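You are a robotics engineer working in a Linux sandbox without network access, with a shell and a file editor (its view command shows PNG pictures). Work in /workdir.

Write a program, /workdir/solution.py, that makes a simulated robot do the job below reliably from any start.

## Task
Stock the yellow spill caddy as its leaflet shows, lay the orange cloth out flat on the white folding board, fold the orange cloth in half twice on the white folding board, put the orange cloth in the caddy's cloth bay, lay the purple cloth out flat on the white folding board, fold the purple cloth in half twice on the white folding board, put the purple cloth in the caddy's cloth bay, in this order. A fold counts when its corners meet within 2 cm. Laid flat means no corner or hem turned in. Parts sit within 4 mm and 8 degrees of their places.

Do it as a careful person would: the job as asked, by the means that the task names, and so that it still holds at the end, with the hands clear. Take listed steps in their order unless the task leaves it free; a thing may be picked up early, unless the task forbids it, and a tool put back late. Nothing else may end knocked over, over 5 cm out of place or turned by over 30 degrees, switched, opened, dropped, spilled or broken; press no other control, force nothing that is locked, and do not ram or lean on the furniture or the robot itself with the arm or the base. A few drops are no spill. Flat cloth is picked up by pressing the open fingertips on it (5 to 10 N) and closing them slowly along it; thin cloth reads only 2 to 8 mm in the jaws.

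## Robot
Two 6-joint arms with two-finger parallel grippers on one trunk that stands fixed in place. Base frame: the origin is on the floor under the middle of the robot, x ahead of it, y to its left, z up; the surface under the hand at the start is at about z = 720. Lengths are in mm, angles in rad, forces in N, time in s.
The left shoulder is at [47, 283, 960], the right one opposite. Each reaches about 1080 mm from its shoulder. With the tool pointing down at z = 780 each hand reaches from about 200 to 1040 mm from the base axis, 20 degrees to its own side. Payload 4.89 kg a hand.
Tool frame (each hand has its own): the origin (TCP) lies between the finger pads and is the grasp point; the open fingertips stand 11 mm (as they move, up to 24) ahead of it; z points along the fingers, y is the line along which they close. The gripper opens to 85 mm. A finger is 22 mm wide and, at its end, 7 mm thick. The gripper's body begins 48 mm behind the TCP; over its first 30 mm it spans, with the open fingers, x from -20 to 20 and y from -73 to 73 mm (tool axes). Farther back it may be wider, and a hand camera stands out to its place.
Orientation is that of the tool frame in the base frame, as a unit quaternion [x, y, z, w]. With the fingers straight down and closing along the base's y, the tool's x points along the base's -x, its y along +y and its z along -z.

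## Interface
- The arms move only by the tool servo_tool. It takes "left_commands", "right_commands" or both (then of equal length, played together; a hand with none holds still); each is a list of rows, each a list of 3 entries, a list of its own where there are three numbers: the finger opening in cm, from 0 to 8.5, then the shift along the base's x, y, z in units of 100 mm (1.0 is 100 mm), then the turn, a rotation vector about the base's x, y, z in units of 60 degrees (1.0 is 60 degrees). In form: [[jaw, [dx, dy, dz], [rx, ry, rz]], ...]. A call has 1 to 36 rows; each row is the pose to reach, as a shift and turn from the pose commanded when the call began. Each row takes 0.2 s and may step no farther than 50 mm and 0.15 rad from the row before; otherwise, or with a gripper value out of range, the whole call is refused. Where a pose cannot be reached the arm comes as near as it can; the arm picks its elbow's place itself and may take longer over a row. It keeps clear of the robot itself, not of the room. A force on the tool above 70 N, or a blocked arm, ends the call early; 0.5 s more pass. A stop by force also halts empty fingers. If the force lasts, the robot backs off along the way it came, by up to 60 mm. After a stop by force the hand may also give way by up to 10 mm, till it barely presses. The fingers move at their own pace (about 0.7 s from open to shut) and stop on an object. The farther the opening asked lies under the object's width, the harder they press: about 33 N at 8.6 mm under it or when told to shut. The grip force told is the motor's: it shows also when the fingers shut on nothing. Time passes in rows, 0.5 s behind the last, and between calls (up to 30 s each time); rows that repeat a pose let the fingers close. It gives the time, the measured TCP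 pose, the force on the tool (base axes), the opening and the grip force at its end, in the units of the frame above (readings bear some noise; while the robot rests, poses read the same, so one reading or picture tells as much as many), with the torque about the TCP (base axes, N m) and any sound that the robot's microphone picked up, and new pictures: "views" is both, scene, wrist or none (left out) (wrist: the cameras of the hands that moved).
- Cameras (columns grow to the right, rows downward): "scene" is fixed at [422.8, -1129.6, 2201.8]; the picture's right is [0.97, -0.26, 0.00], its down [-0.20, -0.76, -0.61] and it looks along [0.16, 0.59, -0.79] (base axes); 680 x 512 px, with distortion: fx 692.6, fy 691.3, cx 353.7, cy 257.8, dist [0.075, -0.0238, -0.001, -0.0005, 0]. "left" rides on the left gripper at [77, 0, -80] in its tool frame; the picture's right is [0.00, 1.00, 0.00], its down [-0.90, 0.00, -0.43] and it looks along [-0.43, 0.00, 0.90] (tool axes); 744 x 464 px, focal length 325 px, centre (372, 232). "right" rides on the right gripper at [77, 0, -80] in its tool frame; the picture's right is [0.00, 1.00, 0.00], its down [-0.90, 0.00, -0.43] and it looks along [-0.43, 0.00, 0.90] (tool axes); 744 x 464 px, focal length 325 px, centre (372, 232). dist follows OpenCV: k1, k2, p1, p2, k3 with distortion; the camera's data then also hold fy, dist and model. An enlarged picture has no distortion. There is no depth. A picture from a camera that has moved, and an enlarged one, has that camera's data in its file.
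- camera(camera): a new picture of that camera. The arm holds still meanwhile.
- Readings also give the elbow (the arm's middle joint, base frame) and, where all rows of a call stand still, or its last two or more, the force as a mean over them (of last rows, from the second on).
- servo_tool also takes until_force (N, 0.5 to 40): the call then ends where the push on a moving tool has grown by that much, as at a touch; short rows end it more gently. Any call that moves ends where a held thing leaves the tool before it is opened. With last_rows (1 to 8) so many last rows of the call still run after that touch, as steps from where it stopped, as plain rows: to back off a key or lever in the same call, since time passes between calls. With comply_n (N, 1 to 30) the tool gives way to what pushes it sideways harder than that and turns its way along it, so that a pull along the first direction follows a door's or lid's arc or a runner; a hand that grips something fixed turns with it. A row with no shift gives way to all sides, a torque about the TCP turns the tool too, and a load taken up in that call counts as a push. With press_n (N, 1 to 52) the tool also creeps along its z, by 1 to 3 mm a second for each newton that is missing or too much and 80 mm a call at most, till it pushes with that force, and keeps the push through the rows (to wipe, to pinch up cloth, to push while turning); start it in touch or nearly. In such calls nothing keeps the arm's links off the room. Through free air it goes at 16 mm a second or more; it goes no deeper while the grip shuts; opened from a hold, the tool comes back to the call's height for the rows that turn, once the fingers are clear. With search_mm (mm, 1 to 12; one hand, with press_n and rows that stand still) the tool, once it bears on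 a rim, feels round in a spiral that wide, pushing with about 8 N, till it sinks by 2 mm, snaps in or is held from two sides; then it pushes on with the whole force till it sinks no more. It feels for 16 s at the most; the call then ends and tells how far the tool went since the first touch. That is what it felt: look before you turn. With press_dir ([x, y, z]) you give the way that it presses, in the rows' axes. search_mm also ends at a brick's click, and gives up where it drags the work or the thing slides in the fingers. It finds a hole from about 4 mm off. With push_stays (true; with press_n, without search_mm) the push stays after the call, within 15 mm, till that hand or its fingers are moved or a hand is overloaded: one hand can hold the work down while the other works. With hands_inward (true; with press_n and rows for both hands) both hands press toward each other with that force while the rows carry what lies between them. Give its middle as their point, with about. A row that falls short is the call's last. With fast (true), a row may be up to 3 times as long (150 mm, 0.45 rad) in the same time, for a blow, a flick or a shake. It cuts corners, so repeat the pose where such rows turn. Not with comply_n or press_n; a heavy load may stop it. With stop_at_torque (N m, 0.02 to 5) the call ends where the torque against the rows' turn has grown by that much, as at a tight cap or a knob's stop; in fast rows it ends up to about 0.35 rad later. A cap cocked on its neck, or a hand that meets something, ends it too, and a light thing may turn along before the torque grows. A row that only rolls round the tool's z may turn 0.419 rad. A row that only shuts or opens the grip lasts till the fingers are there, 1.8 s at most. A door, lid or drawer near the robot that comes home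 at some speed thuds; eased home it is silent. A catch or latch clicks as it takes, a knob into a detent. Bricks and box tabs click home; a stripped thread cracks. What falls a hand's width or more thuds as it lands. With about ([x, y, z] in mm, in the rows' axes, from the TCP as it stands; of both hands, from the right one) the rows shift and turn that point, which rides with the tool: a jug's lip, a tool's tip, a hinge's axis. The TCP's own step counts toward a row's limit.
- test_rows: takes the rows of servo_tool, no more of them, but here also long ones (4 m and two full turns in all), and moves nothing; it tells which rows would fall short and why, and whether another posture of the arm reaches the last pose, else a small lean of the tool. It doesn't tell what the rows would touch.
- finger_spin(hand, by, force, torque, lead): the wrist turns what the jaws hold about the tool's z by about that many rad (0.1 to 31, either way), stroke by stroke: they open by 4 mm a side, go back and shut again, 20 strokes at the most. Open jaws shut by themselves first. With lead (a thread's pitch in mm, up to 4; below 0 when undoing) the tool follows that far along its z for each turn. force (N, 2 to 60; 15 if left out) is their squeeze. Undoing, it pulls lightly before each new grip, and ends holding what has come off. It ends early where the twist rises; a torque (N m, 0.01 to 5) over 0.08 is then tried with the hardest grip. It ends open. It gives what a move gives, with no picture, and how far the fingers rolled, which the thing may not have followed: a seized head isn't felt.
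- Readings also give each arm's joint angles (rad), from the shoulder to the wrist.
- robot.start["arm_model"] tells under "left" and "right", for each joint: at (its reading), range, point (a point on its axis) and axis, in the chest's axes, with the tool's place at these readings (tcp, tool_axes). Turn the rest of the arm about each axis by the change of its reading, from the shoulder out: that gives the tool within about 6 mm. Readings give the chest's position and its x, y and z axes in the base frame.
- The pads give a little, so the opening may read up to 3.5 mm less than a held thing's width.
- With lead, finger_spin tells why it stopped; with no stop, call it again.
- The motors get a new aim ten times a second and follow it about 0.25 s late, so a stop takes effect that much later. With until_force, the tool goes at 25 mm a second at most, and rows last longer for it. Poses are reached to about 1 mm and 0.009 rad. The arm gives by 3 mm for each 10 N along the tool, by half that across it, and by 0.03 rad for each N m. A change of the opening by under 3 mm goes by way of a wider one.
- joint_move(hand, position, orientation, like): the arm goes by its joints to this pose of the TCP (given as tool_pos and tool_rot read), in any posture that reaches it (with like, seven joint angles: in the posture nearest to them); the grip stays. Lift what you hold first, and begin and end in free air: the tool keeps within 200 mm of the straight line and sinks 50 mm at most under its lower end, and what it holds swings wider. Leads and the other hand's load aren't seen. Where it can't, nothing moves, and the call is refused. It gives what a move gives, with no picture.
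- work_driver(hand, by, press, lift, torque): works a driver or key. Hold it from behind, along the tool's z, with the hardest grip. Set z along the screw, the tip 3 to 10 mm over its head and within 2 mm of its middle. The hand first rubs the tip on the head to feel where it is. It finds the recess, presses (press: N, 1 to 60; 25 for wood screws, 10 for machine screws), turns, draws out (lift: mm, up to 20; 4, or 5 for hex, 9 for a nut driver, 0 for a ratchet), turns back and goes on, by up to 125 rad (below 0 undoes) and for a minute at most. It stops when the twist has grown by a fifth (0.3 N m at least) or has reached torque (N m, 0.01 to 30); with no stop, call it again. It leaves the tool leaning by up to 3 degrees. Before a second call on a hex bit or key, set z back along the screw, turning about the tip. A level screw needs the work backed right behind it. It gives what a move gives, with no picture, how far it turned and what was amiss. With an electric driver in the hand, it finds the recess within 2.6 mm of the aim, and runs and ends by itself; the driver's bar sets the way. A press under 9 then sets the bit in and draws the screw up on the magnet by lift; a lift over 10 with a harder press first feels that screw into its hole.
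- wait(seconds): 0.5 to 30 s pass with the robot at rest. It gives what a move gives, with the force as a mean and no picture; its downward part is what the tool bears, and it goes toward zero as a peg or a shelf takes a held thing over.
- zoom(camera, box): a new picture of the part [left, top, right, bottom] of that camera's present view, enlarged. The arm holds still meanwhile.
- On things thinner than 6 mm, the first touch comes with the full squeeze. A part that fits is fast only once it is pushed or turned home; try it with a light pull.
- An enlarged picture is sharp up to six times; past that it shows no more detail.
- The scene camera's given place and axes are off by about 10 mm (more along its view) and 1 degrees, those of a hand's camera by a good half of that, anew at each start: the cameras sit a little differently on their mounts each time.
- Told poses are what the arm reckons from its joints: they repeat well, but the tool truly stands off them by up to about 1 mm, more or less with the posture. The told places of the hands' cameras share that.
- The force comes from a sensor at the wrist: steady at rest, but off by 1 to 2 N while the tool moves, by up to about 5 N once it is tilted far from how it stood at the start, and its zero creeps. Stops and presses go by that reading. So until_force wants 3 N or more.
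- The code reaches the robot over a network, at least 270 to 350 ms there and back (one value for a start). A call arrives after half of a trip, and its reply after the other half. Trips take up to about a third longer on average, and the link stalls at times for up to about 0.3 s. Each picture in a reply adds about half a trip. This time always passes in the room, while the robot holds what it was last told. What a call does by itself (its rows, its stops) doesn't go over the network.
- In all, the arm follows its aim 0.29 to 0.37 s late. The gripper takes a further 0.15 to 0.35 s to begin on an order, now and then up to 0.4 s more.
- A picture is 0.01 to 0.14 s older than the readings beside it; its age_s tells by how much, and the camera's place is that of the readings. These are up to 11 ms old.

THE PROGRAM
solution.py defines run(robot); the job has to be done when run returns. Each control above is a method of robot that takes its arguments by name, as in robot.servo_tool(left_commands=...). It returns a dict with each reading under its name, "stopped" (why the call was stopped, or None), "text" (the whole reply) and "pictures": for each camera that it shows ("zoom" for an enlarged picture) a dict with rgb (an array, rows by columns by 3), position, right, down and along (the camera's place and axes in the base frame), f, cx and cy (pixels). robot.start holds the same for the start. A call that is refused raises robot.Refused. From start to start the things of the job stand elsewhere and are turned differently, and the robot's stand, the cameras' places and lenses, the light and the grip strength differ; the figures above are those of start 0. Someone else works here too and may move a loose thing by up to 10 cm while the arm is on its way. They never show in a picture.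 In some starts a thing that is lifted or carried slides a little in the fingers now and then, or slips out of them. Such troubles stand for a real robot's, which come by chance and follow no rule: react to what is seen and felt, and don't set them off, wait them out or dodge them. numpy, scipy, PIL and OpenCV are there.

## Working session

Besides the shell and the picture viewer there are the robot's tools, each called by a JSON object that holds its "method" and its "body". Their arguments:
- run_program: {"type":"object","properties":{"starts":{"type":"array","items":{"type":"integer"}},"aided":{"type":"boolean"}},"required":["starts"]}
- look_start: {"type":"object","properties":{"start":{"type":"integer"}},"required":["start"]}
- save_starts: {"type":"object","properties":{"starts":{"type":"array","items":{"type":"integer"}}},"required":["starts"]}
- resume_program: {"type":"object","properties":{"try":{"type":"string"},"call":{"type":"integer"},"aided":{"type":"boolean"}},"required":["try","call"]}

Start 0 reads:
time: 0.0
left_tool_pos: [636.8, 229.6, 983.2]
left_tool_rot: [0.001, 1.0, 0.0, -0.001]
left_force: [0.0, 0.0, 0.0]
left_torque: [0.0, 0.0, 0.0]
left_grip_width: 85.3
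left_finger_force: 0.1
left_joint angles: [0.096, 0.302, 0.0, 1.635, 1.936, 1.571, 0.096]
left_elbow: [185.1, 401.1, 1366.1]
right_tool_pos: [597.3, -275.6, 1010.0]
right_tool_rot: [0.001, 1.0, 0.0, 0.0]
right_force: [0.0, 0.0, 0.0]
right_torque: [0.0, 0.0, 0.0]
right_grip_width: 85.3
right_finger_force: 0.0
right_joint angles: [0.019, 0.164, 0.0, 1.737, 1.901, 1.571, 0.021]
right_elbow: [129.0, -412.0, 1379.3]
chest position: [0.0, 0.1, 960.0]
chest axes: [[1.0, -0.0004, 0.0], [0.0004, 1.0, 0.0], [0.0, 0.0, 1.0]]
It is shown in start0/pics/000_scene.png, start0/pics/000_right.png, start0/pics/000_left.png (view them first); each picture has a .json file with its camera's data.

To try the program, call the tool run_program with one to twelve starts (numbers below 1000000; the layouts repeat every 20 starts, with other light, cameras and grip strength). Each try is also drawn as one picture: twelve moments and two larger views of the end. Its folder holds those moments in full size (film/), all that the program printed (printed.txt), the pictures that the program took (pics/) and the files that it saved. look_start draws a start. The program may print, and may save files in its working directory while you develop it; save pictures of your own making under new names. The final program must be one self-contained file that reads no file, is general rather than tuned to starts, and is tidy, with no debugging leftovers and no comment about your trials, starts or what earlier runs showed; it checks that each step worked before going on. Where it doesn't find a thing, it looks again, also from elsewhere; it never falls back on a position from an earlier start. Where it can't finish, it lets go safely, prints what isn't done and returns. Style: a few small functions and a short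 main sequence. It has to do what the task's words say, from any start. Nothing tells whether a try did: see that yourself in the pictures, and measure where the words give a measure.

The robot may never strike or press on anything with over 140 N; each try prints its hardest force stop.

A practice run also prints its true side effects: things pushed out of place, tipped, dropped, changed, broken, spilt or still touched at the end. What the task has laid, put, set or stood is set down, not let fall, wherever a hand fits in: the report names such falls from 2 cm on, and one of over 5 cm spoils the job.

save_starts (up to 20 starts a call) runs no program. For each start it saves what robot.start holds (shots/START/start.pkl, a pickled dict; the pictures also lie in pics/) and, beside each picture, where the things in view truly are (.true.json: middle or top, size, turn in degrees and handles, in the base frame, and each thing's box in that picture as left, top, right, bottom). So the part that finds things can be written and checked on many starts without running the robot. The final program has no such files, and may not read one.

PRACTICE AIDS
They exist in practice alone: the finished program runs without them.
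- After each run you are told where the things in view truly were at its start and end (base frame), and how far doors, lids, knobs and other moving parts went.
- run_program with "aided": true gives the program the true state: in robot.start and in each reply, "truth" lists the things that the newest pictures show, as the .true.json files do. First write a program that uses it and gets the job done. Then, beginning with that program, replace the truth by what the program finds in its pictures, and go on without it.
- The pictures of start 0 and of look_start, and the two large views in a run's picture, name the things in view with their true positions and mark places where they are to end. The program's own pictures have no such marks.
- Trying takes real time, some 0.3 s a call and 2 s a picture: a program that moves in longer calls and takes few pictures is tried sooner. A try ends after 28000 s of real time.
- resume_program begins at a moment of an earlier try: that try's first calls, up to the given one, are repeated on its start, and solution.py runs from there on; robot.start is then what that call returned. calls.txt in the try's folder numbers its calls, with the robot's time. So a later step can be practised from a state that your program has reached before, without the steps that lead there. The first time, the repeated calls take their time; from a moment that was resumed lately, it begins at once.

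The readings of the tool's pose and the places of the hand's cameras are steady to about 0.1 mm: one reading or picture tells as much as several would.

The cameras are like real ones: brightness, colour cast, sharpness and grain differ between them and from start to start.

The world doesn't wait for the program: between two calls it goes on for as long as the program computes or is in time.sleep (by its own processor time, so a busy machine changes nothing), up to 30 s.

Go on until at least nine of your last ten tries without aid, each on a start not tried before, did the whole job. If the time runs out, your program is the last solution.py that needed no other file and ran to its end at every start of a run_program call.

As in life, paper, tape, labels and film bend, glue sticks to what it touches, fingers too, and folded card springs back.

```bash
cd /workdir; ls -laR . | head -50; cat start0/pics/*.json; nproc; free -g; python3 -c "import cv2, scipy, numpy; print(cv2.__version__, scipy.__version__, numpy.__version__)"
```

```text
.:
total 16
drwxr-xr-x  4 agent agent 4096 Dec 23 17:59 .
drwxr-xr-x 22 root  root  4096 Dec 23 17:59 ..
drwxr-xr-x  2 agent agent 4096 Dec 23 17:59 pics
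drwxr-xr-x  3 agent agent 4096 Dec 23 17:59 start0

./pics:
total 8
drwxr-xr-x 2 agent agent 4096 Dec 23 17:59 .
drwxr-xr-x 4 agent agent 4096 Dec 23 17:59 ..

./start0:
total 12
drwxr-xr-x 3 agent agent 4096 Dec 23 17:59 .
drwxr-xr-x 4 agent agent 4096 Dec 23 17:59 ..
drwxr-xr-x 2 agent agent 4096 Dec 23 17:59 pics

./start0/pics:
total 1432
drwxr-xr-x 2 agent agent   4096 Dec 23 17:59 .
drwxr-xr-x 3 agent agent   4096 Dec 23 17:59 ..
-rw-r--r-- 1 agent agent    194 Jan  1  1970 000_left.json
-rw-r--r-- 1 agent agent 486244 Jan  1  1970 000_left.png
-rw-r--r-- 1 agent agent    195 Jan  1  1970 000_right.json
-rw-r--r-- 1 agent agent 534066 Jan  1  1970 000_right.png
-rw-r--r-- 1 agent agent    274 Jan  1  1970 000_scene.json
-rw-r--r-- 1 agent agent 420101 Jan  1  1970 000_scene.png
{"position": [559.4, 229.8, 1064.4], "right": [0.0026, 1.0, 0.0009], "down": [0.9033, -0.0027, 0.4289], "along": [0.4289, -0.0003, -0.9034], "f": 324.6, "cx": 372.0, "cy": 232.0, "age_s": 0.028}{"position": [520.0, -275.5, 1090.6], "right": [0.0024, 1.0, 0.0002], "down": [0.9027, -0.0023, 0.4302], "along": [0.4302, -0.0009, -0.9027], "f": 324.6, "cx": 372.0, "cy": 232.0, "age_s": 0.052}{"position": [422.8, -1129.6, 2201.8], "right": [0.9662, -0.2579, 0.0], "down": [-0.2037, -0.763, -0.6135], "along": [0.1582, 0.5927, -0.7897], "f": 692.6, "cx": 353.7, "cy": 257.8, "fy": 691.3, "dist": [0.075, -0.0238, -0.001, -0.0005, 0], "model": "radial", "age_s": 0.07}2
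               total        used        free      shared  buff/cache   available
Mem:               3           0           3           0           0           3
Swap:              0           0           0
4.12.0 1.16.1 2.3.5
```

View /workdir/start0/pics/000_scene.png

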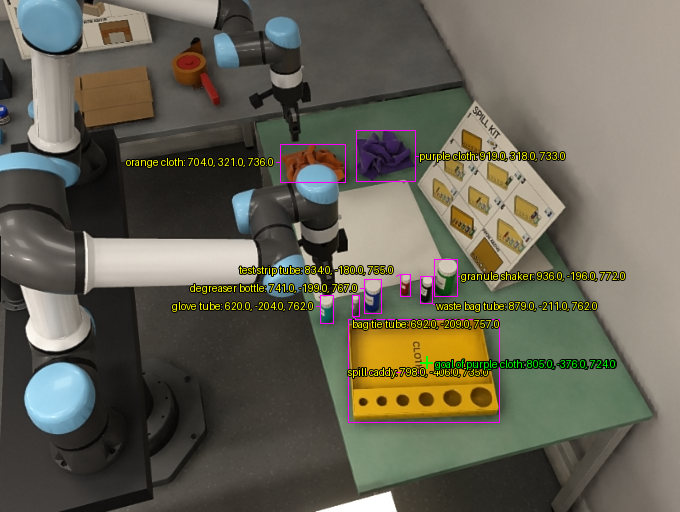

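View /workdir/start0/pics/000_left.png

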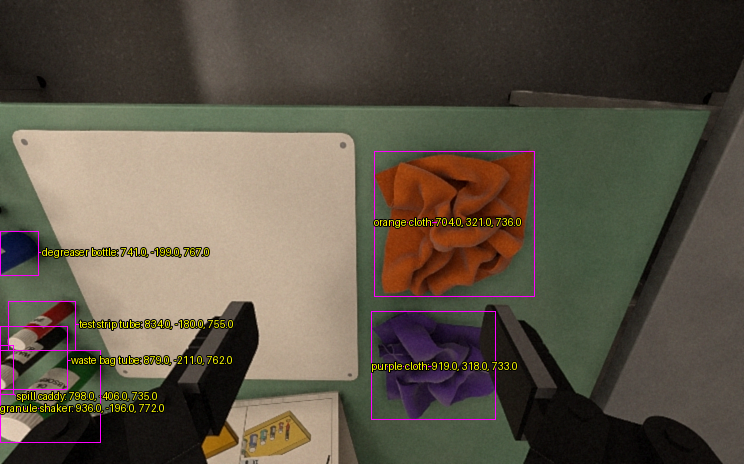

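View /workdir/start0/pics/000_right.png

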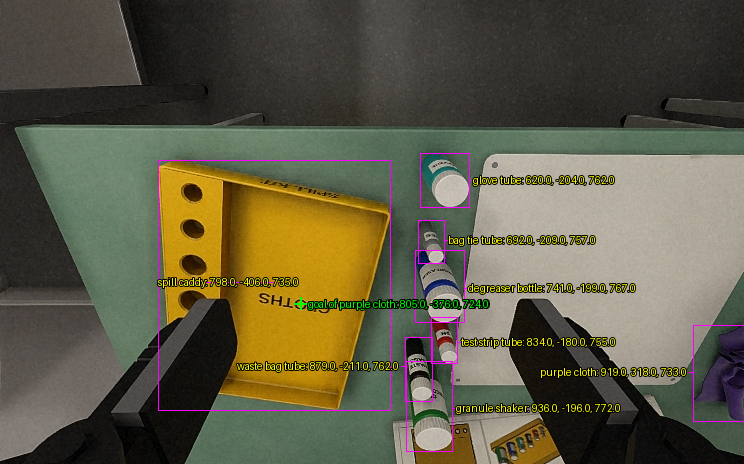

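{"method": "save_starts", "body": {"starts": [0,1,2,3,4,5,6,7,8,9,10,11,12,13,14,15,16,17,18,19]}}

```text
shots/0: start.pkl, pics/000_scene.true.json, pics/000_right.true.json, pics/000_left.true.json
shots/1: start.pkl, pics/000_scene.true.json, pics/000_right.true.json, pics/000_left.true.json
shots/2: start.pkl, pics/000_scene.true.json, pics/000_right.true.json, pics/000_left.true.json
shots/3: start.pkl, pics/000_scene.true.json, pics/000_right.true.json, pics/000_left.true.json
shots/4: start.pkl, pics/000_scene.true.json, pics/000_right.true.json, pics/000_left.true.json
shots/5: start.pkl, pics/000_scene.true.json, pics/000_right.true.json, pics/000_left.true.json
shots/6: start.pkl, pics/000_scene.true.json, pics/000_right.true.json, pics/000_left.true.json
shots/7: start.pkl, pics/000_scene.true.json, pics/000_right.true.json, pics/000_left.true.json
shots/8: start.pkl, pics/000_scene.true.json, pics/000_right.true.json, pics/000_left.true.json
shots/9: start.pkl, pics/000_scene.true.json, pics/000_right.true.json, pics/000_left.true.json
shots/10: start.pkl, pics/000_scene.true.json, pics/000_right.true.json, pics/000_left.true.json
shots/11: start.pkl, pics/000_scene.true.json, pics/000_right.true.json, pics/000_left.true.json
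shots/12: start.pkl, pics/000_scene.true.json, pics/000_right.true.json, pics/000_left.true.json
shots/13: start.pkl, pics/000_scene.true.json, pics/000_right.true.json, pics/000_left.true.json
shots/14: start.pkl, pics/000_scene.true.json, pics/000_right.true.json, pics/000_left.true.json
shots/15: start.pkl, pics/000_scene.true.json, pics/000_right.true.json, pics/000_left.true.json
shots/16: start.pkl, pics/000_scene.true.json, pics/000_right.true.json, pics/000_left.true.json
shots/17: start.pkl, pics/000_scene.true.json, pics/000_right.true.json, pics/000_left.true.json
shots/18: start.pkl, pics/000_scene.true.json, pics/000_right.true.json, pics/000_left.true.json
shots/19: start.pkl, pics/000_scene.true.json, pics/000_right.true.json, pics/000_left.true.json
```

{"method": "look_start", "body": {"start": 1}}

```text
time: 0.0
left_tool_pos: [516.0, 218.5, 1045.8]
left_tool_rot: [0.001, 1.0, 0.0, 0.0]
left_force: [0.0, 0.0, 0.0]
left_torque: [0.0, 0.0, 0.0]
left_grip_width: 85.1
left_finger_force: 0.0
left_joint angles: [0.143, 0.002, 0.0, 1.82, 1.82, 1.571, 0.143]
left_elbow: [59.9, 412.9, 1385.0]
right_tool_pos: [705.0, -277.2, 1012.3]
right_tool_rot: [0.0, 1.0, 0.0, 0.0]
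right_force: [0.0, 0.0, 0.0]
right_torque: [0.0, 0.0, 0.0]
right_grip_width: 85.1
right_finger_force: 0.0
right_joint angles: [0.014, 0.403, 0.0, 1.415, 1.82, 1.571, 0.014]
right_elbow: [226.8, -411.0, 1351.0]
chest position: [0.1, 0.0, 960.1]
chest axes: [[1.0, -0.0004, 0.0], [0.0004, 1.0, 0.0], [0.0, 0.0, 1.0]]
pictures: runs/002_start1/pics/000_scene.png, runs/002_start1/pics/000_right.png, runs/002_start1/pics/000_left.png
```

```bash
cd /workdir; ls shots/0 shots/0/pics; cat shots/0/pics/000_scene.true.json; echo; cat shots/0/pics/000_left.true.json; python3 -c "
import pickle
s=pickle.load(open('shots/0/start.pkl','rb'))
for k,v in s.items():
    if k!='pictures': print(k, repr(v))
for k,v in s['pictures'].items(): print(k,{a:(b if a!='rgb' else b.shape) for a,b in v.items()})
"
```

```text
shots/0:
pics
start.pkl

shots/0/pics:
000_left.json
000_left.png
000_left.true.json
000_right.json
000_right.png
000_right.true.json
000_scene.json
000_scene.png
000_scene.true.json
{"time_s": 0.0, "things": [{"name": "spill caddy", "centre": [798.0, -406.0, 735.0], "size": [244.0, 330.0, 30.0], "yaw": -102.0, "tilt": 0, "foot_top_z": [720.0, 750.0], "box": [348, 319, 499, 422]}, {"name": "granule shaker", "centre": [936.0, -196.0, 772.0], "size": [47.0, 47.0, 105.0], "yaw": -97.0, "tilt": 0, "foot_top_z": [720.0, 825.0], "box": [434, 259, 457, 296]}, {"name": "degreaser bottle", "centre": [741.0, -199.0, 767.0], "size": [38.0, 38.0, 95.0], "yaw": -84.0, "tilt": 0, "foot_top_z": [720.0, 815.0], "box": [364, 279, 381, 313]}, {"name": "glove tube", "centre": [620.0, -204.0, 762.0], "size": [32.0, 32.0, 85.0], "yaw": -105.0, "tilt": 0, "foot_top_z": [720.0, 805.0], "box": [320, 295, 333, 323]}, {"name": "waste bag tube", "centre": [879.0, -211.0, 762.0], "size": [26.0, 26.0, 85.0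], "yaw": -90.0, "tilt": 0, "foot_top_z": [720.0, 805.0], "box": [420, 276, 432, 303]}, {"name": "test strip tube", "centre": [834.0, -180.0, 755.0], "size": [21.0, 21.0, 70.0], "yaw": -93.0, "tilt": 0, "foot_top_z": [720.0, 790.0], "box": [400, 274, 410, 296]}, {"name": "bag tie tube", "centre": [692.0, -209.0, 757.0], "size": [17.0, 17.0, 75.0], "yaw": -108.0, "tilt": 0, "foot_top_z": [720.0, 795.0], "box": [352, 295, 359, 316]}, {"name": "orange cloth", "centre": [704.0, 321.0, 736.0], "corners": [[648.0, 230.0, 724.0], [787.0, 245.0, 747.0], [769.0, 388.0, 724.0], [621.0, 398.0, 721.0]], "top_z": 778.0, "own_corners": [[745.0, 402.0, 721.0], [621.0, 398.0, 721.0], [648.0, 230.0, 724.0], [787.0, 245.0, 747.0]], "lies_open": 0.34, "box": [280, 144, 345, 182]}, {"name": "white folding board", "top": [785.0, 30.0, 723.0], "size": [360.0, 360.0], "yaw": -90.0}, {"name": "caddy's cloth bay", "top": [805.0, -376.0, 724.0], "size": [172.0, 320.0], "yaw": -102.0}, {"name": "purple cloth", "centre": [919.0, 318.0, 733.0], "corners": [[864.0, 229.0, 721.0], [1009.0, 255.0, 721.0], [970.0, 419.0, 726.0], [866.0, 414.0, 721.0]], "top_z": 766.0, "own_corners": [[958.0, 425.0, 732.0], [866.0, 414.0, 721.0], [864.0, 229.0, 721.0], [1009.0, 255.0, 721.0]], "lies_open": 0.34, "box": [356, 130, 415, 181]}]}
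{"time_s": 0.0, "things": [{"name": "spill caddy", "centre": [798.0, -406.0, 735.0], "size": [244.0, 330.0, 30.0], "yaw": -102.0, "tilt": 0, "foot_top_z": [720.0, 750.0], "box": [0, 345, 13, 394]}, {"name": "granule shaker", "centre": [936.0, -196.0, 772.0], "size": [47.0, 47.0, 105.0], "yaw": -97.0, "tilt": 0, "foot_top_z": [720.0, 825.0], "box": [0, 350, 100, 442]}, {"name": "degreaser bottle", "centre": [741.0, -199.0, 767.0], "size": [38.0, 38.0, 95.0], "yaw": -84.0, "tilt": 0, "foot_top_z": [720.0, 815.0], "box": [0, 231, 38, 275]}, {"name": "glove tube", "centre": [620.0, -204.0, 762.0], "size": [32.0, 32.0, 85.0], "yaw": -105.0, "tilt": 0, "foot_top_z": [720.0, 805.0]}, {"name": "waste bag tube", "centre": [879.0, -211.0, 762.0], "size": [26.0, 26.0, 85.0], "yaw": -90.0, "tilt": 0, "foot_top_z": [720.0, 805.0], "box": [0, 326, 67, 389]}, {"name": "test strip tube", "centre": [834.0, -180.0, 755.0], "size": [21.0, 21.0, 70.0], "yaw": -93.0, "tilt": 0, "foot_top_z": [720.0, 790.0], "box": [8, 301, 75, 350]}, {"name": "bag tie tube", "centre": [692.0, -209.0, 757.0], "size": [17.0, 17.0, 75.0], "yaw": -108.0, "tilt": 0, "foot_top_z": [720.0, 795.0]}, {"name": "orange cloth", "centre": [704.0, 321.0, 736.0], "corners": [[648.0, 230.0, 724.0], [787.0, 245.0, 747.0], [769.0, 388.0, 724.0], [621.0, 398.0, 721.0]], "top_z": 778.0, "own_corners": [[745.0, 402.0, 721.0], [621.0, 398.0, 721.0], [648.0, 230.0, 724.0], [787.0, 245.0, 747.0]], "lies_open": 0.34, "box": [374, 151, 534, 296]}, {"name": "white folding board", "top": [785.0, 30.0, 723.0], "size": [360.0, 360.0], "yaw": -90.0}, {"name": "caddy's cloth bay", "top": [805.0, -376.0, 724.0], "size": [172.0, 320.0], "yaw": -102.0}, {"name": "purple cloth", "centre": [919.0, 318.0, 733.0], "corners": [[864.0, 229.0, 721.0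], [1009.0, 255.0, 721.0], [970.0, 419.0, 726.0], [866.0, 414.0, 721.0]], "top_z": 766.0, "own_corners": [[958.0, 425.0, 732.0], [866.0, 414.0, 721.0], [864.0, 229.0, 721.0], [1009.0, 255.0, 721.0]], "lies_open": 0.34, "box": [371, 311, 495, 419]}]}stopped None
text 'time: 0.0\nleft_tool_pos: [636.8, 229.6, 983.2]\nleft_tool_rot: [0.001, 1.0, 0.0, -0.001]\nleft_force: [0.0, 0.0, 0.0]\nleft_torque: [0.0, 0.0, 0.0]\nleft_grip_width: 85.3\nleft_finger_force: 0.1\nleft_joint angles: [0.096, 0.302, 0.0, 1.635, 1.936, 1.571, 0.096]\nleft_elbow: [185.1, 401.1, 1366.1]\nright_tool_pos: [597.3, -275.6, 1010.0]\nright_tool_rot: [0.001, 1.0, 0.0, 0.0]\nright_force: [0.0, 0.0, 0.0]\nright_torque: [0.0, 0.0, 0.0]\nright_grip_width: 85.3\nright_finger_force: 0.0\nright_joint angles: [0.019, 0.164, 0.0, 1.737, 1.901, 1.571, 0.021]\nright_elbow: [129.0, -412.0, 1379.3]\nchest position: [0.0, 0.1, 960.0]\nchest axes: [[1.0, -0.0004, 0.0], [0.0004, 1.0, 0.0], [0.0, 0.0, 1.0]]'
time 0.0
left_tool_pos [636.8, 229.6, 983.2]
left_tool_rot [0.001, 1.0, 0.0, -0.001]
left_force [0.0, 0.0, 0.0]
left_torque [0.0, 0.0, 0.0]
left_grip_width 85.3
left_finger_force 0.1
left_joint angles [0.096, 0.302, 0.0, 1.635, 1.936, 1.571, 0.096]
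left_elbow [185.1, 401.1, 1366.1]
right_tool_pos [597.3, -275.6, 1010.0]
right_tool_rot [0.001, 1.0, 0.0, 0.0]
right_force [0.0, 0.0, 0.0]
right_torque [0.0, 0.0, 0.0]
right_grip_width 85.3
right_finger_force 0.0
right_joint angles [0.019, 0.164, 0.0, 1.737, 1.901, 1.571, 0.021]
right_elbow [129.0, -412.0, 1379.3]
chest position [0.0, 0.1, 960.0]
chest axes [[1.0, -0.0004, 0.0], [0.0004, 1.0, 0.0], [0.0, 0.0, 1.0]]
arm_model {'left': {'at': [0.09599, 0.30212, 0.0, 1.63468, 1.93557, 1.57097, 0.09547], 'range': [[-2.96706, 2.96706], [-1.65806, 1.95477], [0.0, 0.0], [0.03491, 2.86234], [-1.15192, 4.76475], [-2.96706, 2.96706], [-3.05433, 3.05433]], 'point': [[60.0, 420.0, 0.0], [46.8, 282.6, 0.0], [46.8, 282.6, 0.0], [185.2, 400.9, 405.8], [549.5, 365.8, 265.4], [537.4, 239.4, 265.4], [636.8, 229.8, 165.3]], 'axis': [[0.0, 0.0, -1.0], [0.0959, 0.9954, 0.0], [0.0, 0.0, 0.0], [0.0959, 0.9954, 0.0], [-0.0959, -0.9954, 0.0], [0.9954, -0.0959, -0.0012], [0.0012, -0.0003, 1.0]], 'slides': [False, False, False, False, False, False, False], 'tcp': [636.6, 229.9, 23.3], 'tool_axes': [[-1.0, 0.0006, 0.0012], [0.0006, 1.0, 0.0003], [-0.0012, 0.0003, -1.0]]}, 'right': {'at': [0.01972, 0.16371, 0.0, 1.73748, 1.90136, 1.57097, 0.02025], 'range': [[-2.96706, 2.96706], [-1.65806, 1.95477], [0.0, 0.0], [0.03491, 2.86234], [-1.15192, 4.76475], [-2.96706, 2.96706], [-3.05433, 3.05433]], 'point': [[60.0, -420.0, 0.0], [57.3, -282.0, 0.0], [57.3, -282.0, 0.0], [129.1, -411.6, 419.3], [499.9, -404.4, 292.2], [497.4, -277.4, 292.2], [597.4, -275.4, 192.2]], 'axis': [[0.0, 0.0, 1.0], [-0.0196, 0.9998, 0.0], [0.0, 0.0, 0.0], [-0.0196, 0.9998, 0.0], [0.0196, -0.9998, 0.0], [-0.9998, -0.0196, -0.0003], [0.0003, -0.0001, -1.0]], 'slides': [False, False, False, False, False, False, False], 'tcp': [597.4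, -275.5, 50.2], 'tool_axes': [[-1.0, 0.0006, -0.0003], [0.0006, 1.0, -0.0001], [0.0003, -0.0001, -1.0]]}}
scene {'position': array([  422.8, -1129.6,  2201.8]), 'right': array([ 0.9662, -0.2579,  0.    ]), 'down': array([-0.2037, -0.763 , -0.6135]), 'along': array([ 0.1582,  0.5927, -0.7897]), 'f': 692.6, 'cx': 353.7, 'cy': 257.8, 'fy': 691.3, 'dist': array([ 0.075 , -0.0238, -0.001 , -0.0005,  0.    ]), 'model': 'radial', 'age_s': 0.07, 'rgb': (512, 680, 3)}
right {'position': array([ 520. , -275.5, 1090.6]), 'right': array([2.4e-03, 1.0e+00, 2.0e-04]), 'down': array([ 0.9027, -0.0023,  0.4302]), 'along': array([ 4.302e-01, -9.000e-04, -9.027e-01]), 'f': 324.6, 'cx': 372.0, 'cy': 232.0, 'age_s': 0.052, 'rgb': (464, 744, 3)}
left {'position': array([ 559.4,  229.8, 1064.4]), 'right': array([2.6e-03, 1.0e+00, 9.0e-04]), 'down': array([ 0.9033, -0.0027,  0.4289]), 'along': array([ 4.289e-01, -3.000e-04, -9.034e-01]), 'f': 324.6, 'cx': 372.0, 'cy': 232.0, 'age_s': 0.028, 'rgb': (464, 744, 3)}
```

```bash
cd /workdir; mkdir -p tmp; python3 -c "
import cv2, numpy as np
for part in range(2):
    ims=[cv2.imread(f'shots/{i}/pics/000_scene.png')[40:500,200:680] for i in range(part*10,part*10+10)]
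    for i,im in enumerate(ims): cv2.putText(im,str(i+part*10),(5,25),0,1,(0,0,255),2)
    ims+= [np.zeros_like(ims[0])]*2
    cv2.imwrite(f'tmp/m{part}.png',np.vstack([np.hstack(ims[r*4:r*4+4]) for r in range(3)]))
"
```

```text
(no output)
```

View /workdir/tmp/m0.png

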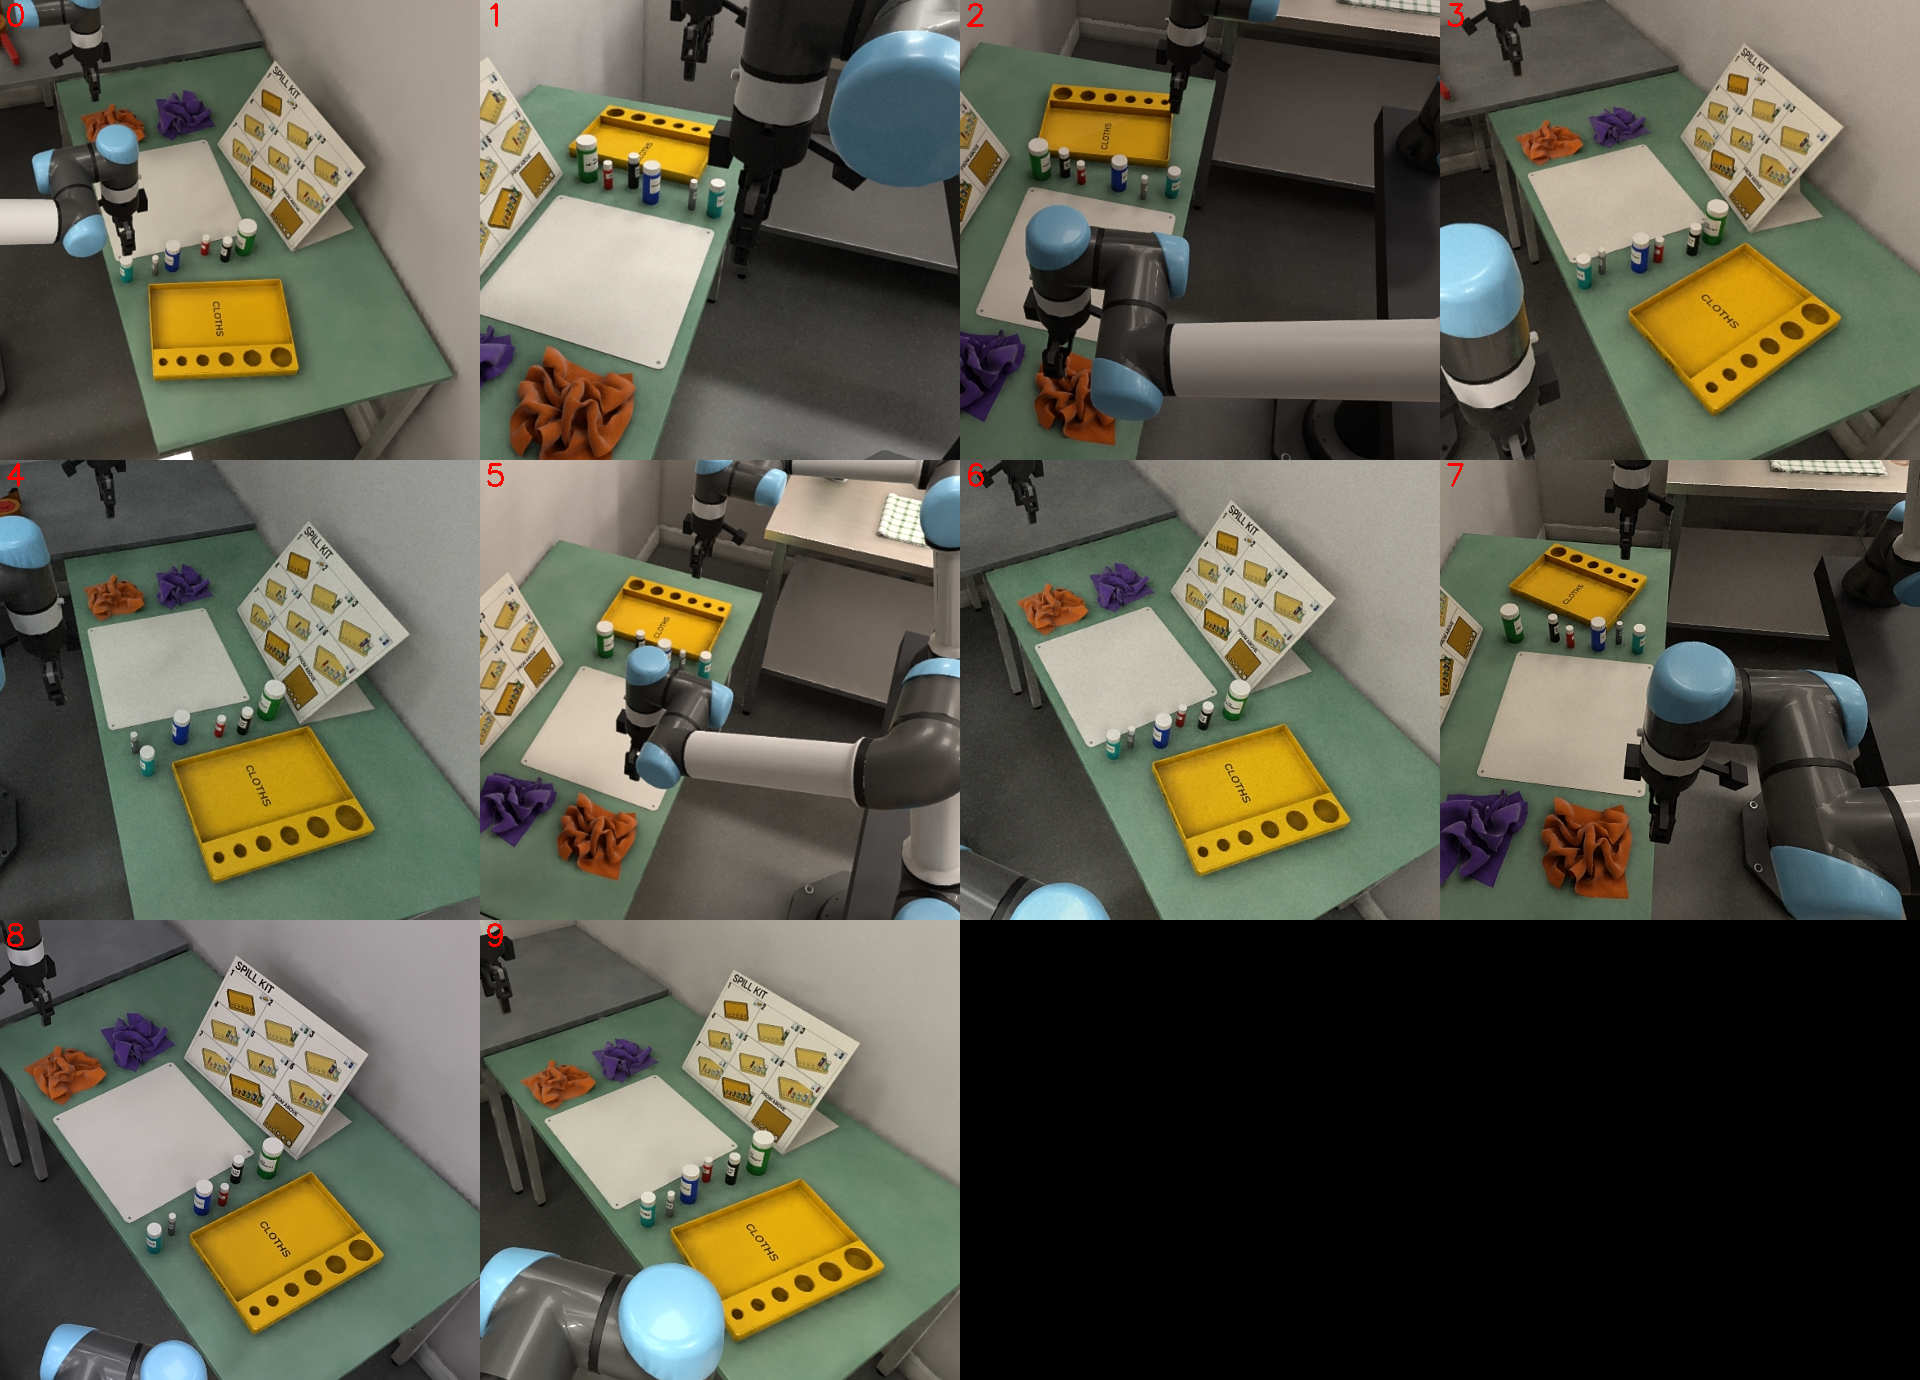

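View /workdir/tmp/m1.png

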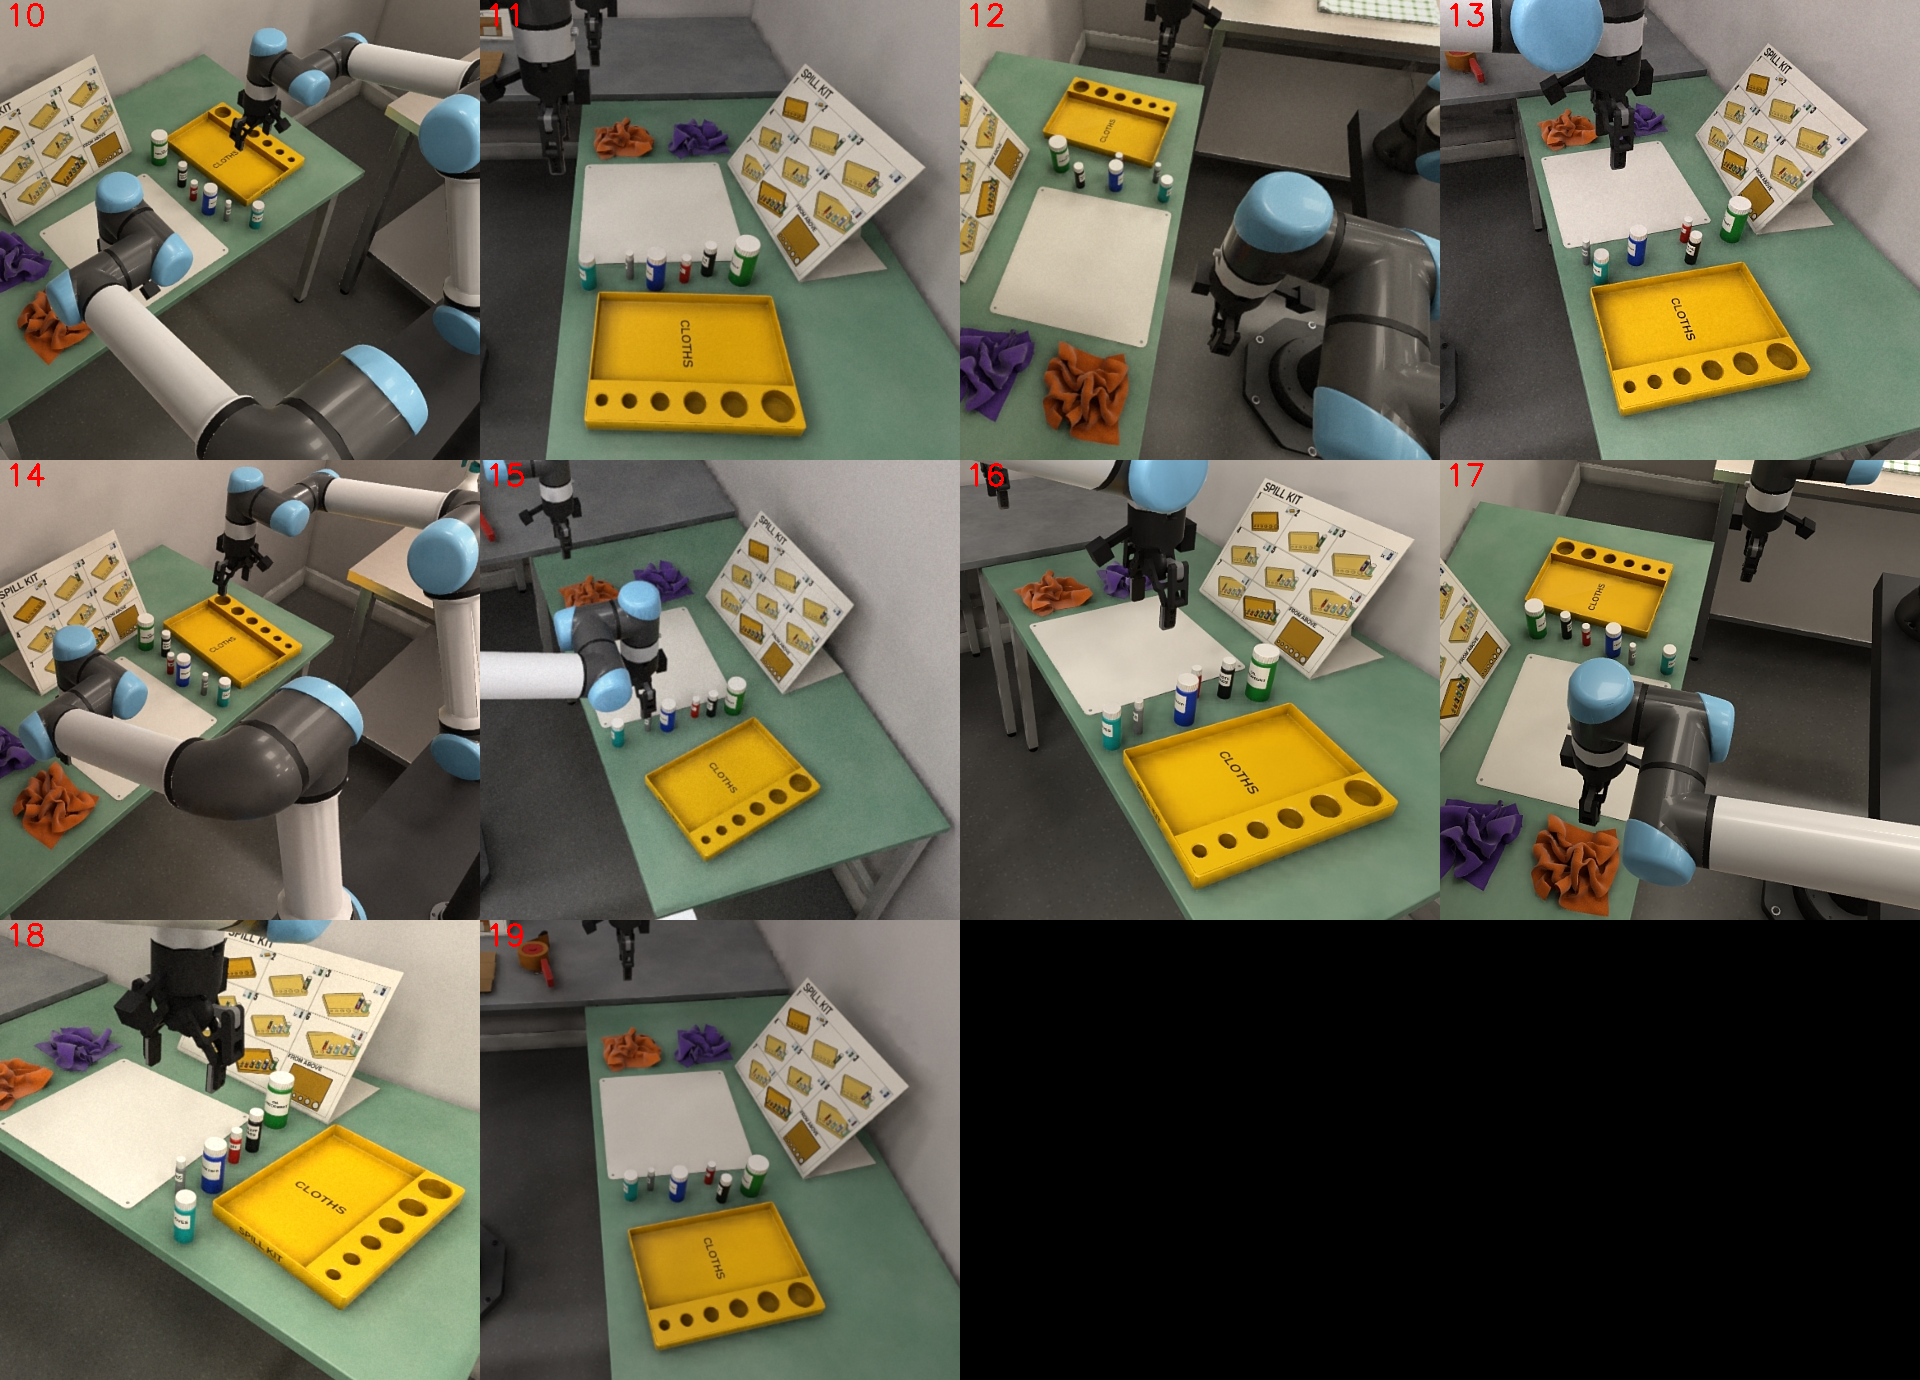

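```bash
cd /workdir; python3 -c "
import json,pickle,numpy as np
T={}
for i in range(20):
    d={}
    for c in ['scene','left','right']:
        for t in json.load(open(f'shots/{i}/pics/000_{c}.true.json'))['things']: d[t['name']]=t
    T[i]=d
names=list(T[0])
for i in range(20):
    d=T[i]
    s=pickle.load(open(f'shots/{i}/start.pkl','rb'))
    print(i,'caddy',d['spill caddy']['centre'],d['spill caddy']['yaw'],d['spill caddy']['size'],'board',d['white folding board']['top'],d['white folding board']['yaw'],d['white folding board']['size'], set(d)-set(names), s['chest position'], s['pictures']['left']['f'], s['pictures']['right']['f'])
for i in range(20):
    d=T[i]
    print(i,[ (int(d[n]['centre'][0]),int(d[n]['centre'][1]),int(d[n]['size'][0]),int(d[n]['size'][2])) for n in names[1:7]])
for n in ['orange cloth','purple cloth']:
  for i in range(20):
    t=T[i][n]
    print(i,n,[int(v) for v in t['centre']],(np.array(t['own_corners'])-[*t['centre'][:2],720]).astype(int).tolist(),t['top_z'],t['lies_open'])
"
```

```text
0 caddy [798.0, -406.0, 735.0] -102.0 [244.0, 330.0, 30.0] board [785.0, 30.0, 723.0] -90.0 [360.0, 360.0] set() [0.0, 0.1, 960.0] 324.6 324.6
1 caddy [842.0, -416.0, 735.0] -93.0 [244.0, 330.0, 30.0] board [785.0, 30.0, 723.0] -90.0 [360.0, 360.0] set() [0.1, 0.0, 960.1] 324.6 324.6
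2 caddy [829.0, -390.0, 735.0] -83.0 [244.0, 330.0, 30.0] board [785.0, 30.0, 723.0] -90.0 [360.0, 360.0] set() [-0.1, 0.0, 960.1] 324.6 324.6
3 caddy [847.0, -418.0, 735.0] -78.0 [244.0, 330.0, 30.0] board [785.0, 30.0, 723.0] -90.0 [360.0, 360.0] {'lab towel'} [0.0, -0.2, 960.2] 324.6 324.6
4 caddy [891.0, -396.0, 735.0] -88.0 [244.0, 330.0, 30.0] board [785.0, 30.0, 723.0] -90.0 [360.0, 360.0] set() [-0.1, 0.0, 959.9] 324.6 324.6
5 caddy [812.0, -410.0, 735.0] -91.0 [244.0, 330.0, 30.0] board [785.0, 30.0, 723.0] -90.0 [360.0, 360.0] set() [-0.1, -0.1, 960.1] 324.6 324.6
6 caddy [855.0, -402.0, 735.0] -98.0 [244.0, 330.0, 30.0] board [785.0, 30.0, 723.0] -90.0 [360.0, 360.0] set() [0.1, 0.2, 960.2] 324.6 324.6
7 caddy [845.0, -418.0, 735.0] -113.0 [244.0, 330.0, 30.0] board [785.0, 30.0, 723.0] -90.0 [360.0, 360.0] set() [0.3, -0.1, 959.9] 324.6 324.6
8 caddy [853.0, -386.0, 735.0] -93.0 [244.0, 330.0, 30.0] board [785.0, 30.0, 723.0] -90.0 [360.0, 360.0] set() [-0.1, -0.0, 959.9] 324.6 324.6
9 caddy [809.0, -415.0, 735.0] -98.0 [244.0, 330.0, 30.0] board [785.0, 30.0, 723.0] -90.0 [360.0, 360.0] set() [0.0, 0.1, 960.1] 324.6 324.6
10 caddy [861.0, -396.0, 735.0] -87.0 [244.0, 330.0, 30.0] board [785.0, 30.0, 723.0] -90.0 [360.0, 360.0] set() [0.1, -0.2, 960.0] 324.6 324.6
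11 caddy [808.0, -377.0, 735.0] -94.0 [244.0, 330.0, 30.0] board [785.0, 30.0, 723.0] -90.0 [360.0, 360.0] set() [-0.1, -0.1, 960.2] 324.6 324.6
12 caddy [830.0, -419.0, 735.0] -97.0 [244.0, 330.0, 30.0] board [785.0, 30.0, 723.0] -90.0 [360.0, 360.0] set() [-0.0, 0.2, 960.0] 324.6 324.6
13 caddy [792.0, -415.0, 735.0] -92.0 [244.0, 330.0, 30.0] board [785.0, 30.0, 723.0] -90.0 [360.0, 360.0] set() [-0.0, -0.1, 959.8] 324.6 324.6
14 caddy [785.0, -417.0, 735.0] -97.0 [244.0, 330.0, 30.0] board [785.0, 30.0, 723.0] -90.0 [360.0, 360.0] set() [-0.0, 0.2, 960.0] 324.6 324.6
15 caddy [848.0, -409.0, 735.0] -75.0 [244.0, 330.0, 30.0] board [785.0, 30.0, 723.0] -90.0 [360.0, 360.0] set() [0.0, 0.2, 960.0] 324.6 324.6
16 caddy [772.0, -411.0, 735.0] -93.0 [244.0, 330.0, 30.0] board [785.0, 30.0, 723.0] -90.0 [360.0, 360.0] set() [0.3, 0.0, 960.0] 324.6 324.6
17 caddy [845.0, -399.0, 735.0] -94.0 [244.0, 330.0, 30.0] board [785.0, 30.0, 723.0] -90.0 [360.0, 360.0] set() [0.1, -0.1, 960.2] 324.6 324.6
18 caddy [836.0, -396.0, 735.0] -97.0 [244.0, 330.0, 30.0] board [785.0, 30.0, 723.0] -90.0 [360.0, 360.0] set() [0.2, -0.1, 959.9] 324.6 324.6
19 caddy [814.0, -406.0, 735.0] -83.0 [244.0, 330.0, 30.0] board [785.0, 30.0, 723.0] -90.0 [360.0, 360.0] {'lab towel'} [-0.1, 0.1, 960.1] 324.6 324.6
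0 [(936, -196, 47, 105), (741, -199, 38, 95), (620, -204, 32, 85), (879, -211, 26, 85), (834, -180, 21, 70), (692, -209, 17, 75)]
1 [(929, -235, 47, 105), (765, -204, 38, 95), (621, -204, 32, 85), (819, -241, 26, 85), (871, -215, 21, 70), (671, -207, 17, 75)]
2 [(948, -196, 47, 105), (755, -203, 38, 95), (627, -210, 32, 85), (891, -209, 26, 85), (846, -195, 21, 70), (691, -184, 17, 75)]
3 [(937, -202, 47, 105), (743, -217, 38, 95), (614, -215, 32, 85), (873, -223, 26, 85), (790, -214, 21, 70), (661, -197, 17, 75)]
4 [(985, -197, 47, 105), (763, -212, 38, 95), (670, -272, 32, 85), (910, -229, 26, 85), (853, -223, 21, 70), (653, -219, 17, 75)]
5 [(924, -221, 47, 105), (754, -234, 38, 95), (640, -244, 32, 85), (833, -256, 26, 85), (811, -185, 21, 70), (703, -243, 17, 75)]
6 [(958, -213, 47, 105), (762, -207, 38, 95), (650, -187, 32, 85), (876, -213, 26, 85), (829, -184, 21, 70), (695, -186, 17, 75)]
7 [(984, -198, 47, 105), (756, -195, 38, 95), (652, -196, 32, 85), (876, -207, 26, 85), (829, -188, 21, 70), (704, -217, 17, 75)]
8 [(954, -205, 47, 105), (766, -205, 38, 95), (623, -229, 32, 85), (878, -184, 26, 85), (815, -217, 21, 70), (675, -219, 17, 75)]
9 [(948, -226, 47, 105), (760, -209, 38, 95), (648, -213, 32, 85), (872, -222, 26, 85), (828, -188, 21, 70), (698, -224, 17, 75)]
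10 [(977, -211, 47, 105), (745, -197, 38, 95), (629, -261, 32, 85), (864, -202, 26, 85), (803, -193, 21, 70), (691, -214, 17, 75)]
11 [(938, -198, 47, 105), (764, -209, 38, 95), (631, -205, 32, 85), (873, -182, 26, 85), (824, -199, 21, 70), (713, -188, 17, 75)]
12 [(927, -228, 47, 105), (766, -196, 38, 95), (634, -189, 32, 85), (859, -180, 26, 85), (770, -251, 21, 70), (664, -239, 17, 75)]
13 [(985, -201, 47, 105), (751, -218, 38, 95), (663, -254, 32, 85), (867, -249, 26, 85), (878, -188, 21, 70), (644, -201, 17, 75)]
14 [(946, -228, 47, 105), (768, -189, 38, 95), (638, -205, 32, 85), (878, -240, 26, 85), (819, -196, 21, 70), (697, -197, 17, 75)]
15 [(945, -192, 47, 105), (764, -193, 38, 95), (631, -203, 32, 85), (885, -189, 26, 85), (844, -180, 21, 70), (714, -187, 17, 75)]
16 [(929, -229, 47, 105), (762, -233, 38, 95), (617, -235, 32, 85), (869, -204, 26, 85), (816, -181, 21, 70), (672, -227, 17, 75)]
17 [(961, -219, 47, 105), (763, -206, 38, 95), (624, -186, 32, 85), (887, -226, 26, 85), (833, -216, 21, 70), (711, -185, 17, 75)]
18 [(978, -192, 47, 105), (742, -216, 38, 95), (622, -253, 32, 85), (877, -207, 26, 85), (825, -202, 21, 70), (694, -185, 17, 75)]
19 [(931, -212, 47, 105), (760, -212, 38, 95), (653, -202, 32, 85), (859, -231, 26, 85), (840, -179, 21, 70), (701, -185, 17, 75)]
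0 orange cloth [704, 321, 736] [[41, 81, 1], [-83, 77, 1], [-56, -91, 4], [83, -76, 27]] 778.0 0.34
1 orange cloth [704, 321, 736] [[41, 81, 1], [-83, 77, 1], [-56, -91, 4], [83, -76, 27]] 778.0 0.34
2 orange cloth [704, 321, 736] [[41, 81, 1], [-83, 77, 1], [-56, -91, 4], [83, -76, 27]] 778.0 0.34
3 orange cloth [704, 321, 736] [[41, 81, 1], [-83, 77, 1], [-56, -91, 4], [83, -76, 27]] 778.0 0.34
4 orange cloth [704, 321, 736] [[41, 81, 1], [-83, 77, 1], [-56, -91, 4], [83, -76, 27]] 778.0 0.34
5 orange cloth [704, 321, 736] [[41, 81, 1], [-83, 77, 1], [-56, -91, 4], [83, -76, 27]] 778.0 0.34
6 orange cloth [704, 321, 736] [[41, 81, 1], [-83, 77, 1], [-56, -91, 4], [83, -76, 27]] 778.0 0.34
7 orange cloth [704, 321, 736] [[41, 81, 1], [-83, 77, 1], [-56, -91, 4], [83, -76, 27]] 778.0 0.34
8 orange cloth [704, 321, 736] [[41, 81, 1], [-83, 77, 1], [-56, -91, 4], [83, -76, 27]] 778.0 0.34
9 orange cloth [704, 321, 736] [[41, 81, 1], [-83, 77, 1], [-56, -91, 4], [83, -76, 27]] 778.0 0.34
10 orange cloth [704, 321, 736] [[41, 81, 1], [-83, 77, 1], [-56, -91, 4], [83, -76, 27]] 778.0 0.34
11 orange cloth [704, 321, 736] [[41, 81, 1], [-83, 77, 1], [-56, -91, 4], [83, -76, 27]] 778.0 0.34
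12 orange cloth [704, 321, 736] [[41, 81, 1], [-83, 77, 1], [-56, -91, 4], [83, -76, 27]] 778.0 0.34
13 orange cloth [704, 321, 736] [[41, 81, 1], [-83, 77, 1], [-56, -91, 4], [83, -76, 27]] 778.0 0.34
14 orange cloth [704, 321, 736] [[41, 81, 1], [-83, 77, 1], [-56, -91, 4], [83, -76, 27]] 778.0 0.34
15 orange cloth [704, 321, 736] [[41, 81, 1], [-83, 77, 1], [-56, -91, 4], [83, -76, 27]] 778.0 0.34
16 orange cloth [704, 321, 736] [[41, 81, 1], [-83, 77, 1], [-56, -91, 4], [83, -76, 27]] 778.0 0.34
17 orange cloth [704, 321, 736] [[41, 81, 1], [-83, 77, 1], [-56, -91, 4], [83, -76, 27]] 778.0 0.34
18 orange cloth [704, 321, 736] [[41, 81, 1], [-83, 77, 1], [-56, -91, 4], [83, -76, 27]] 778.0 0.34
19 orange cloth [704, 321, 736] [[41, 81, 1], [-83, 77, 1], [-56, -91, 4], [83, -76, 27]] 778.0 0.34
0 purple cloth [919, 318, 733] [[39, 107, 12], [-53, 96, 1], [-55, -89, 1], [90, -63, 1]] 766.0 0.34
1 purple cloth [919, 318, 733] [[39, 107, 12], [-53, 96, 1], [-55, -89, 1], [90, -63, 1]] 766.0 0.34
2 purple cloth [919, 318, 733] [[39, 107, 12], [-53, 96, 1], [-55, -89, 1], [90, -63, 1]] 766.0 0.34
3 purple cloth [919, 318, 733] [[39, 107, 12], [-53, 96, 1], [-55, -89, 1], [90, -63, 1]] 766.0 0.34
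4 purple cloth [919, 318, 733] [[39, 107, 12], [-53, 96, 1], [-55, -89, 1], [90, -63, 1]] 766.0 0.34
5 purple cloth [919, 318, 733] [[39, 107, 12], [-53, 96, 1], [-55, -89, 1], [90, -63, 1]] 766.0 0.34
6 purple cloth [919, 318, 733] [[39, 107, 12], [-53, 96, 1], [-55, -89, 1], [90, -63, 1]] 766.0 0.34
7 purple cloth [919, 318, 733] [[39, 107, 12], [-53, 96, 1], [-55, -89, 1], [90, -63, 1]] 766.0 0.34
8 purple cloth [919, 318, 733] [[39, 107, 12], [-53, 96, 1], [-55, -89, 1], [90, -63, 1]] 766.0 0.34
9 purple cloth [919, 318, 733] [[39, 107, 12], [-53, 96, 1], [-55, -89, 1], [90, -63, 1]] 766.0 0.34
10 purple cloth [919, 318, 733] [[39, 107, 12], [-53, 96, 1], [-55, -89, 1], [90, -63, 1]] 766.0 0.34
11 purple cloth [919, 318, 733] [[39, 107, 12], [-53, 96, 1], [-55, -89, 1], [90, -63, 1]] 766.0 0.34
12 purple cloth [919, 318, 733] [[39, 107, 12], [-53, 96, 1], [-55, -89, 1], [90, -63, 1]] 766.0 0.34
13 purple cloth [919, 318, 733] [[39, 107, 12], [-53, 96, 1], [-55, -89, 1], [90, -63, 1]] 766.0 0.34
14 purple cloth [919, 318, 733] [[39, 107, 12], [-53, 96, 1], [-55, -89, 1], [90, -63, 1]] 766.0 0.34
15 purple cloth [919, 318, 733] [[39, 107, 12], [-53, 96, 1], [-55, -89, 1], [90, -63, 1]] 766.0 0.34
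16 purple cloth [919, 318, 733] [[39, 107, 12], [-53, 96, 1], [-55, -89, 1], [90, -63, 1]] 766.0 0.34
17 purple cloth [919, 318, 733] [[39, 107, 12], [-53, 96, 1], [-55, -89, 1], [90, -63, 1]] 766.0 0.34
18 purple cloth [919, 318, 733] [[39, 107, 12], [-53, 96, 1], [-55, -89, 1], [90, -63, 1]] 766.0 0.34
19 purple cloth [919, 318, 733] [[39, 107, 12], [-53, 96, 1], [-55, -89, 1], [90, -63, 1]] 766.0 0.34
```

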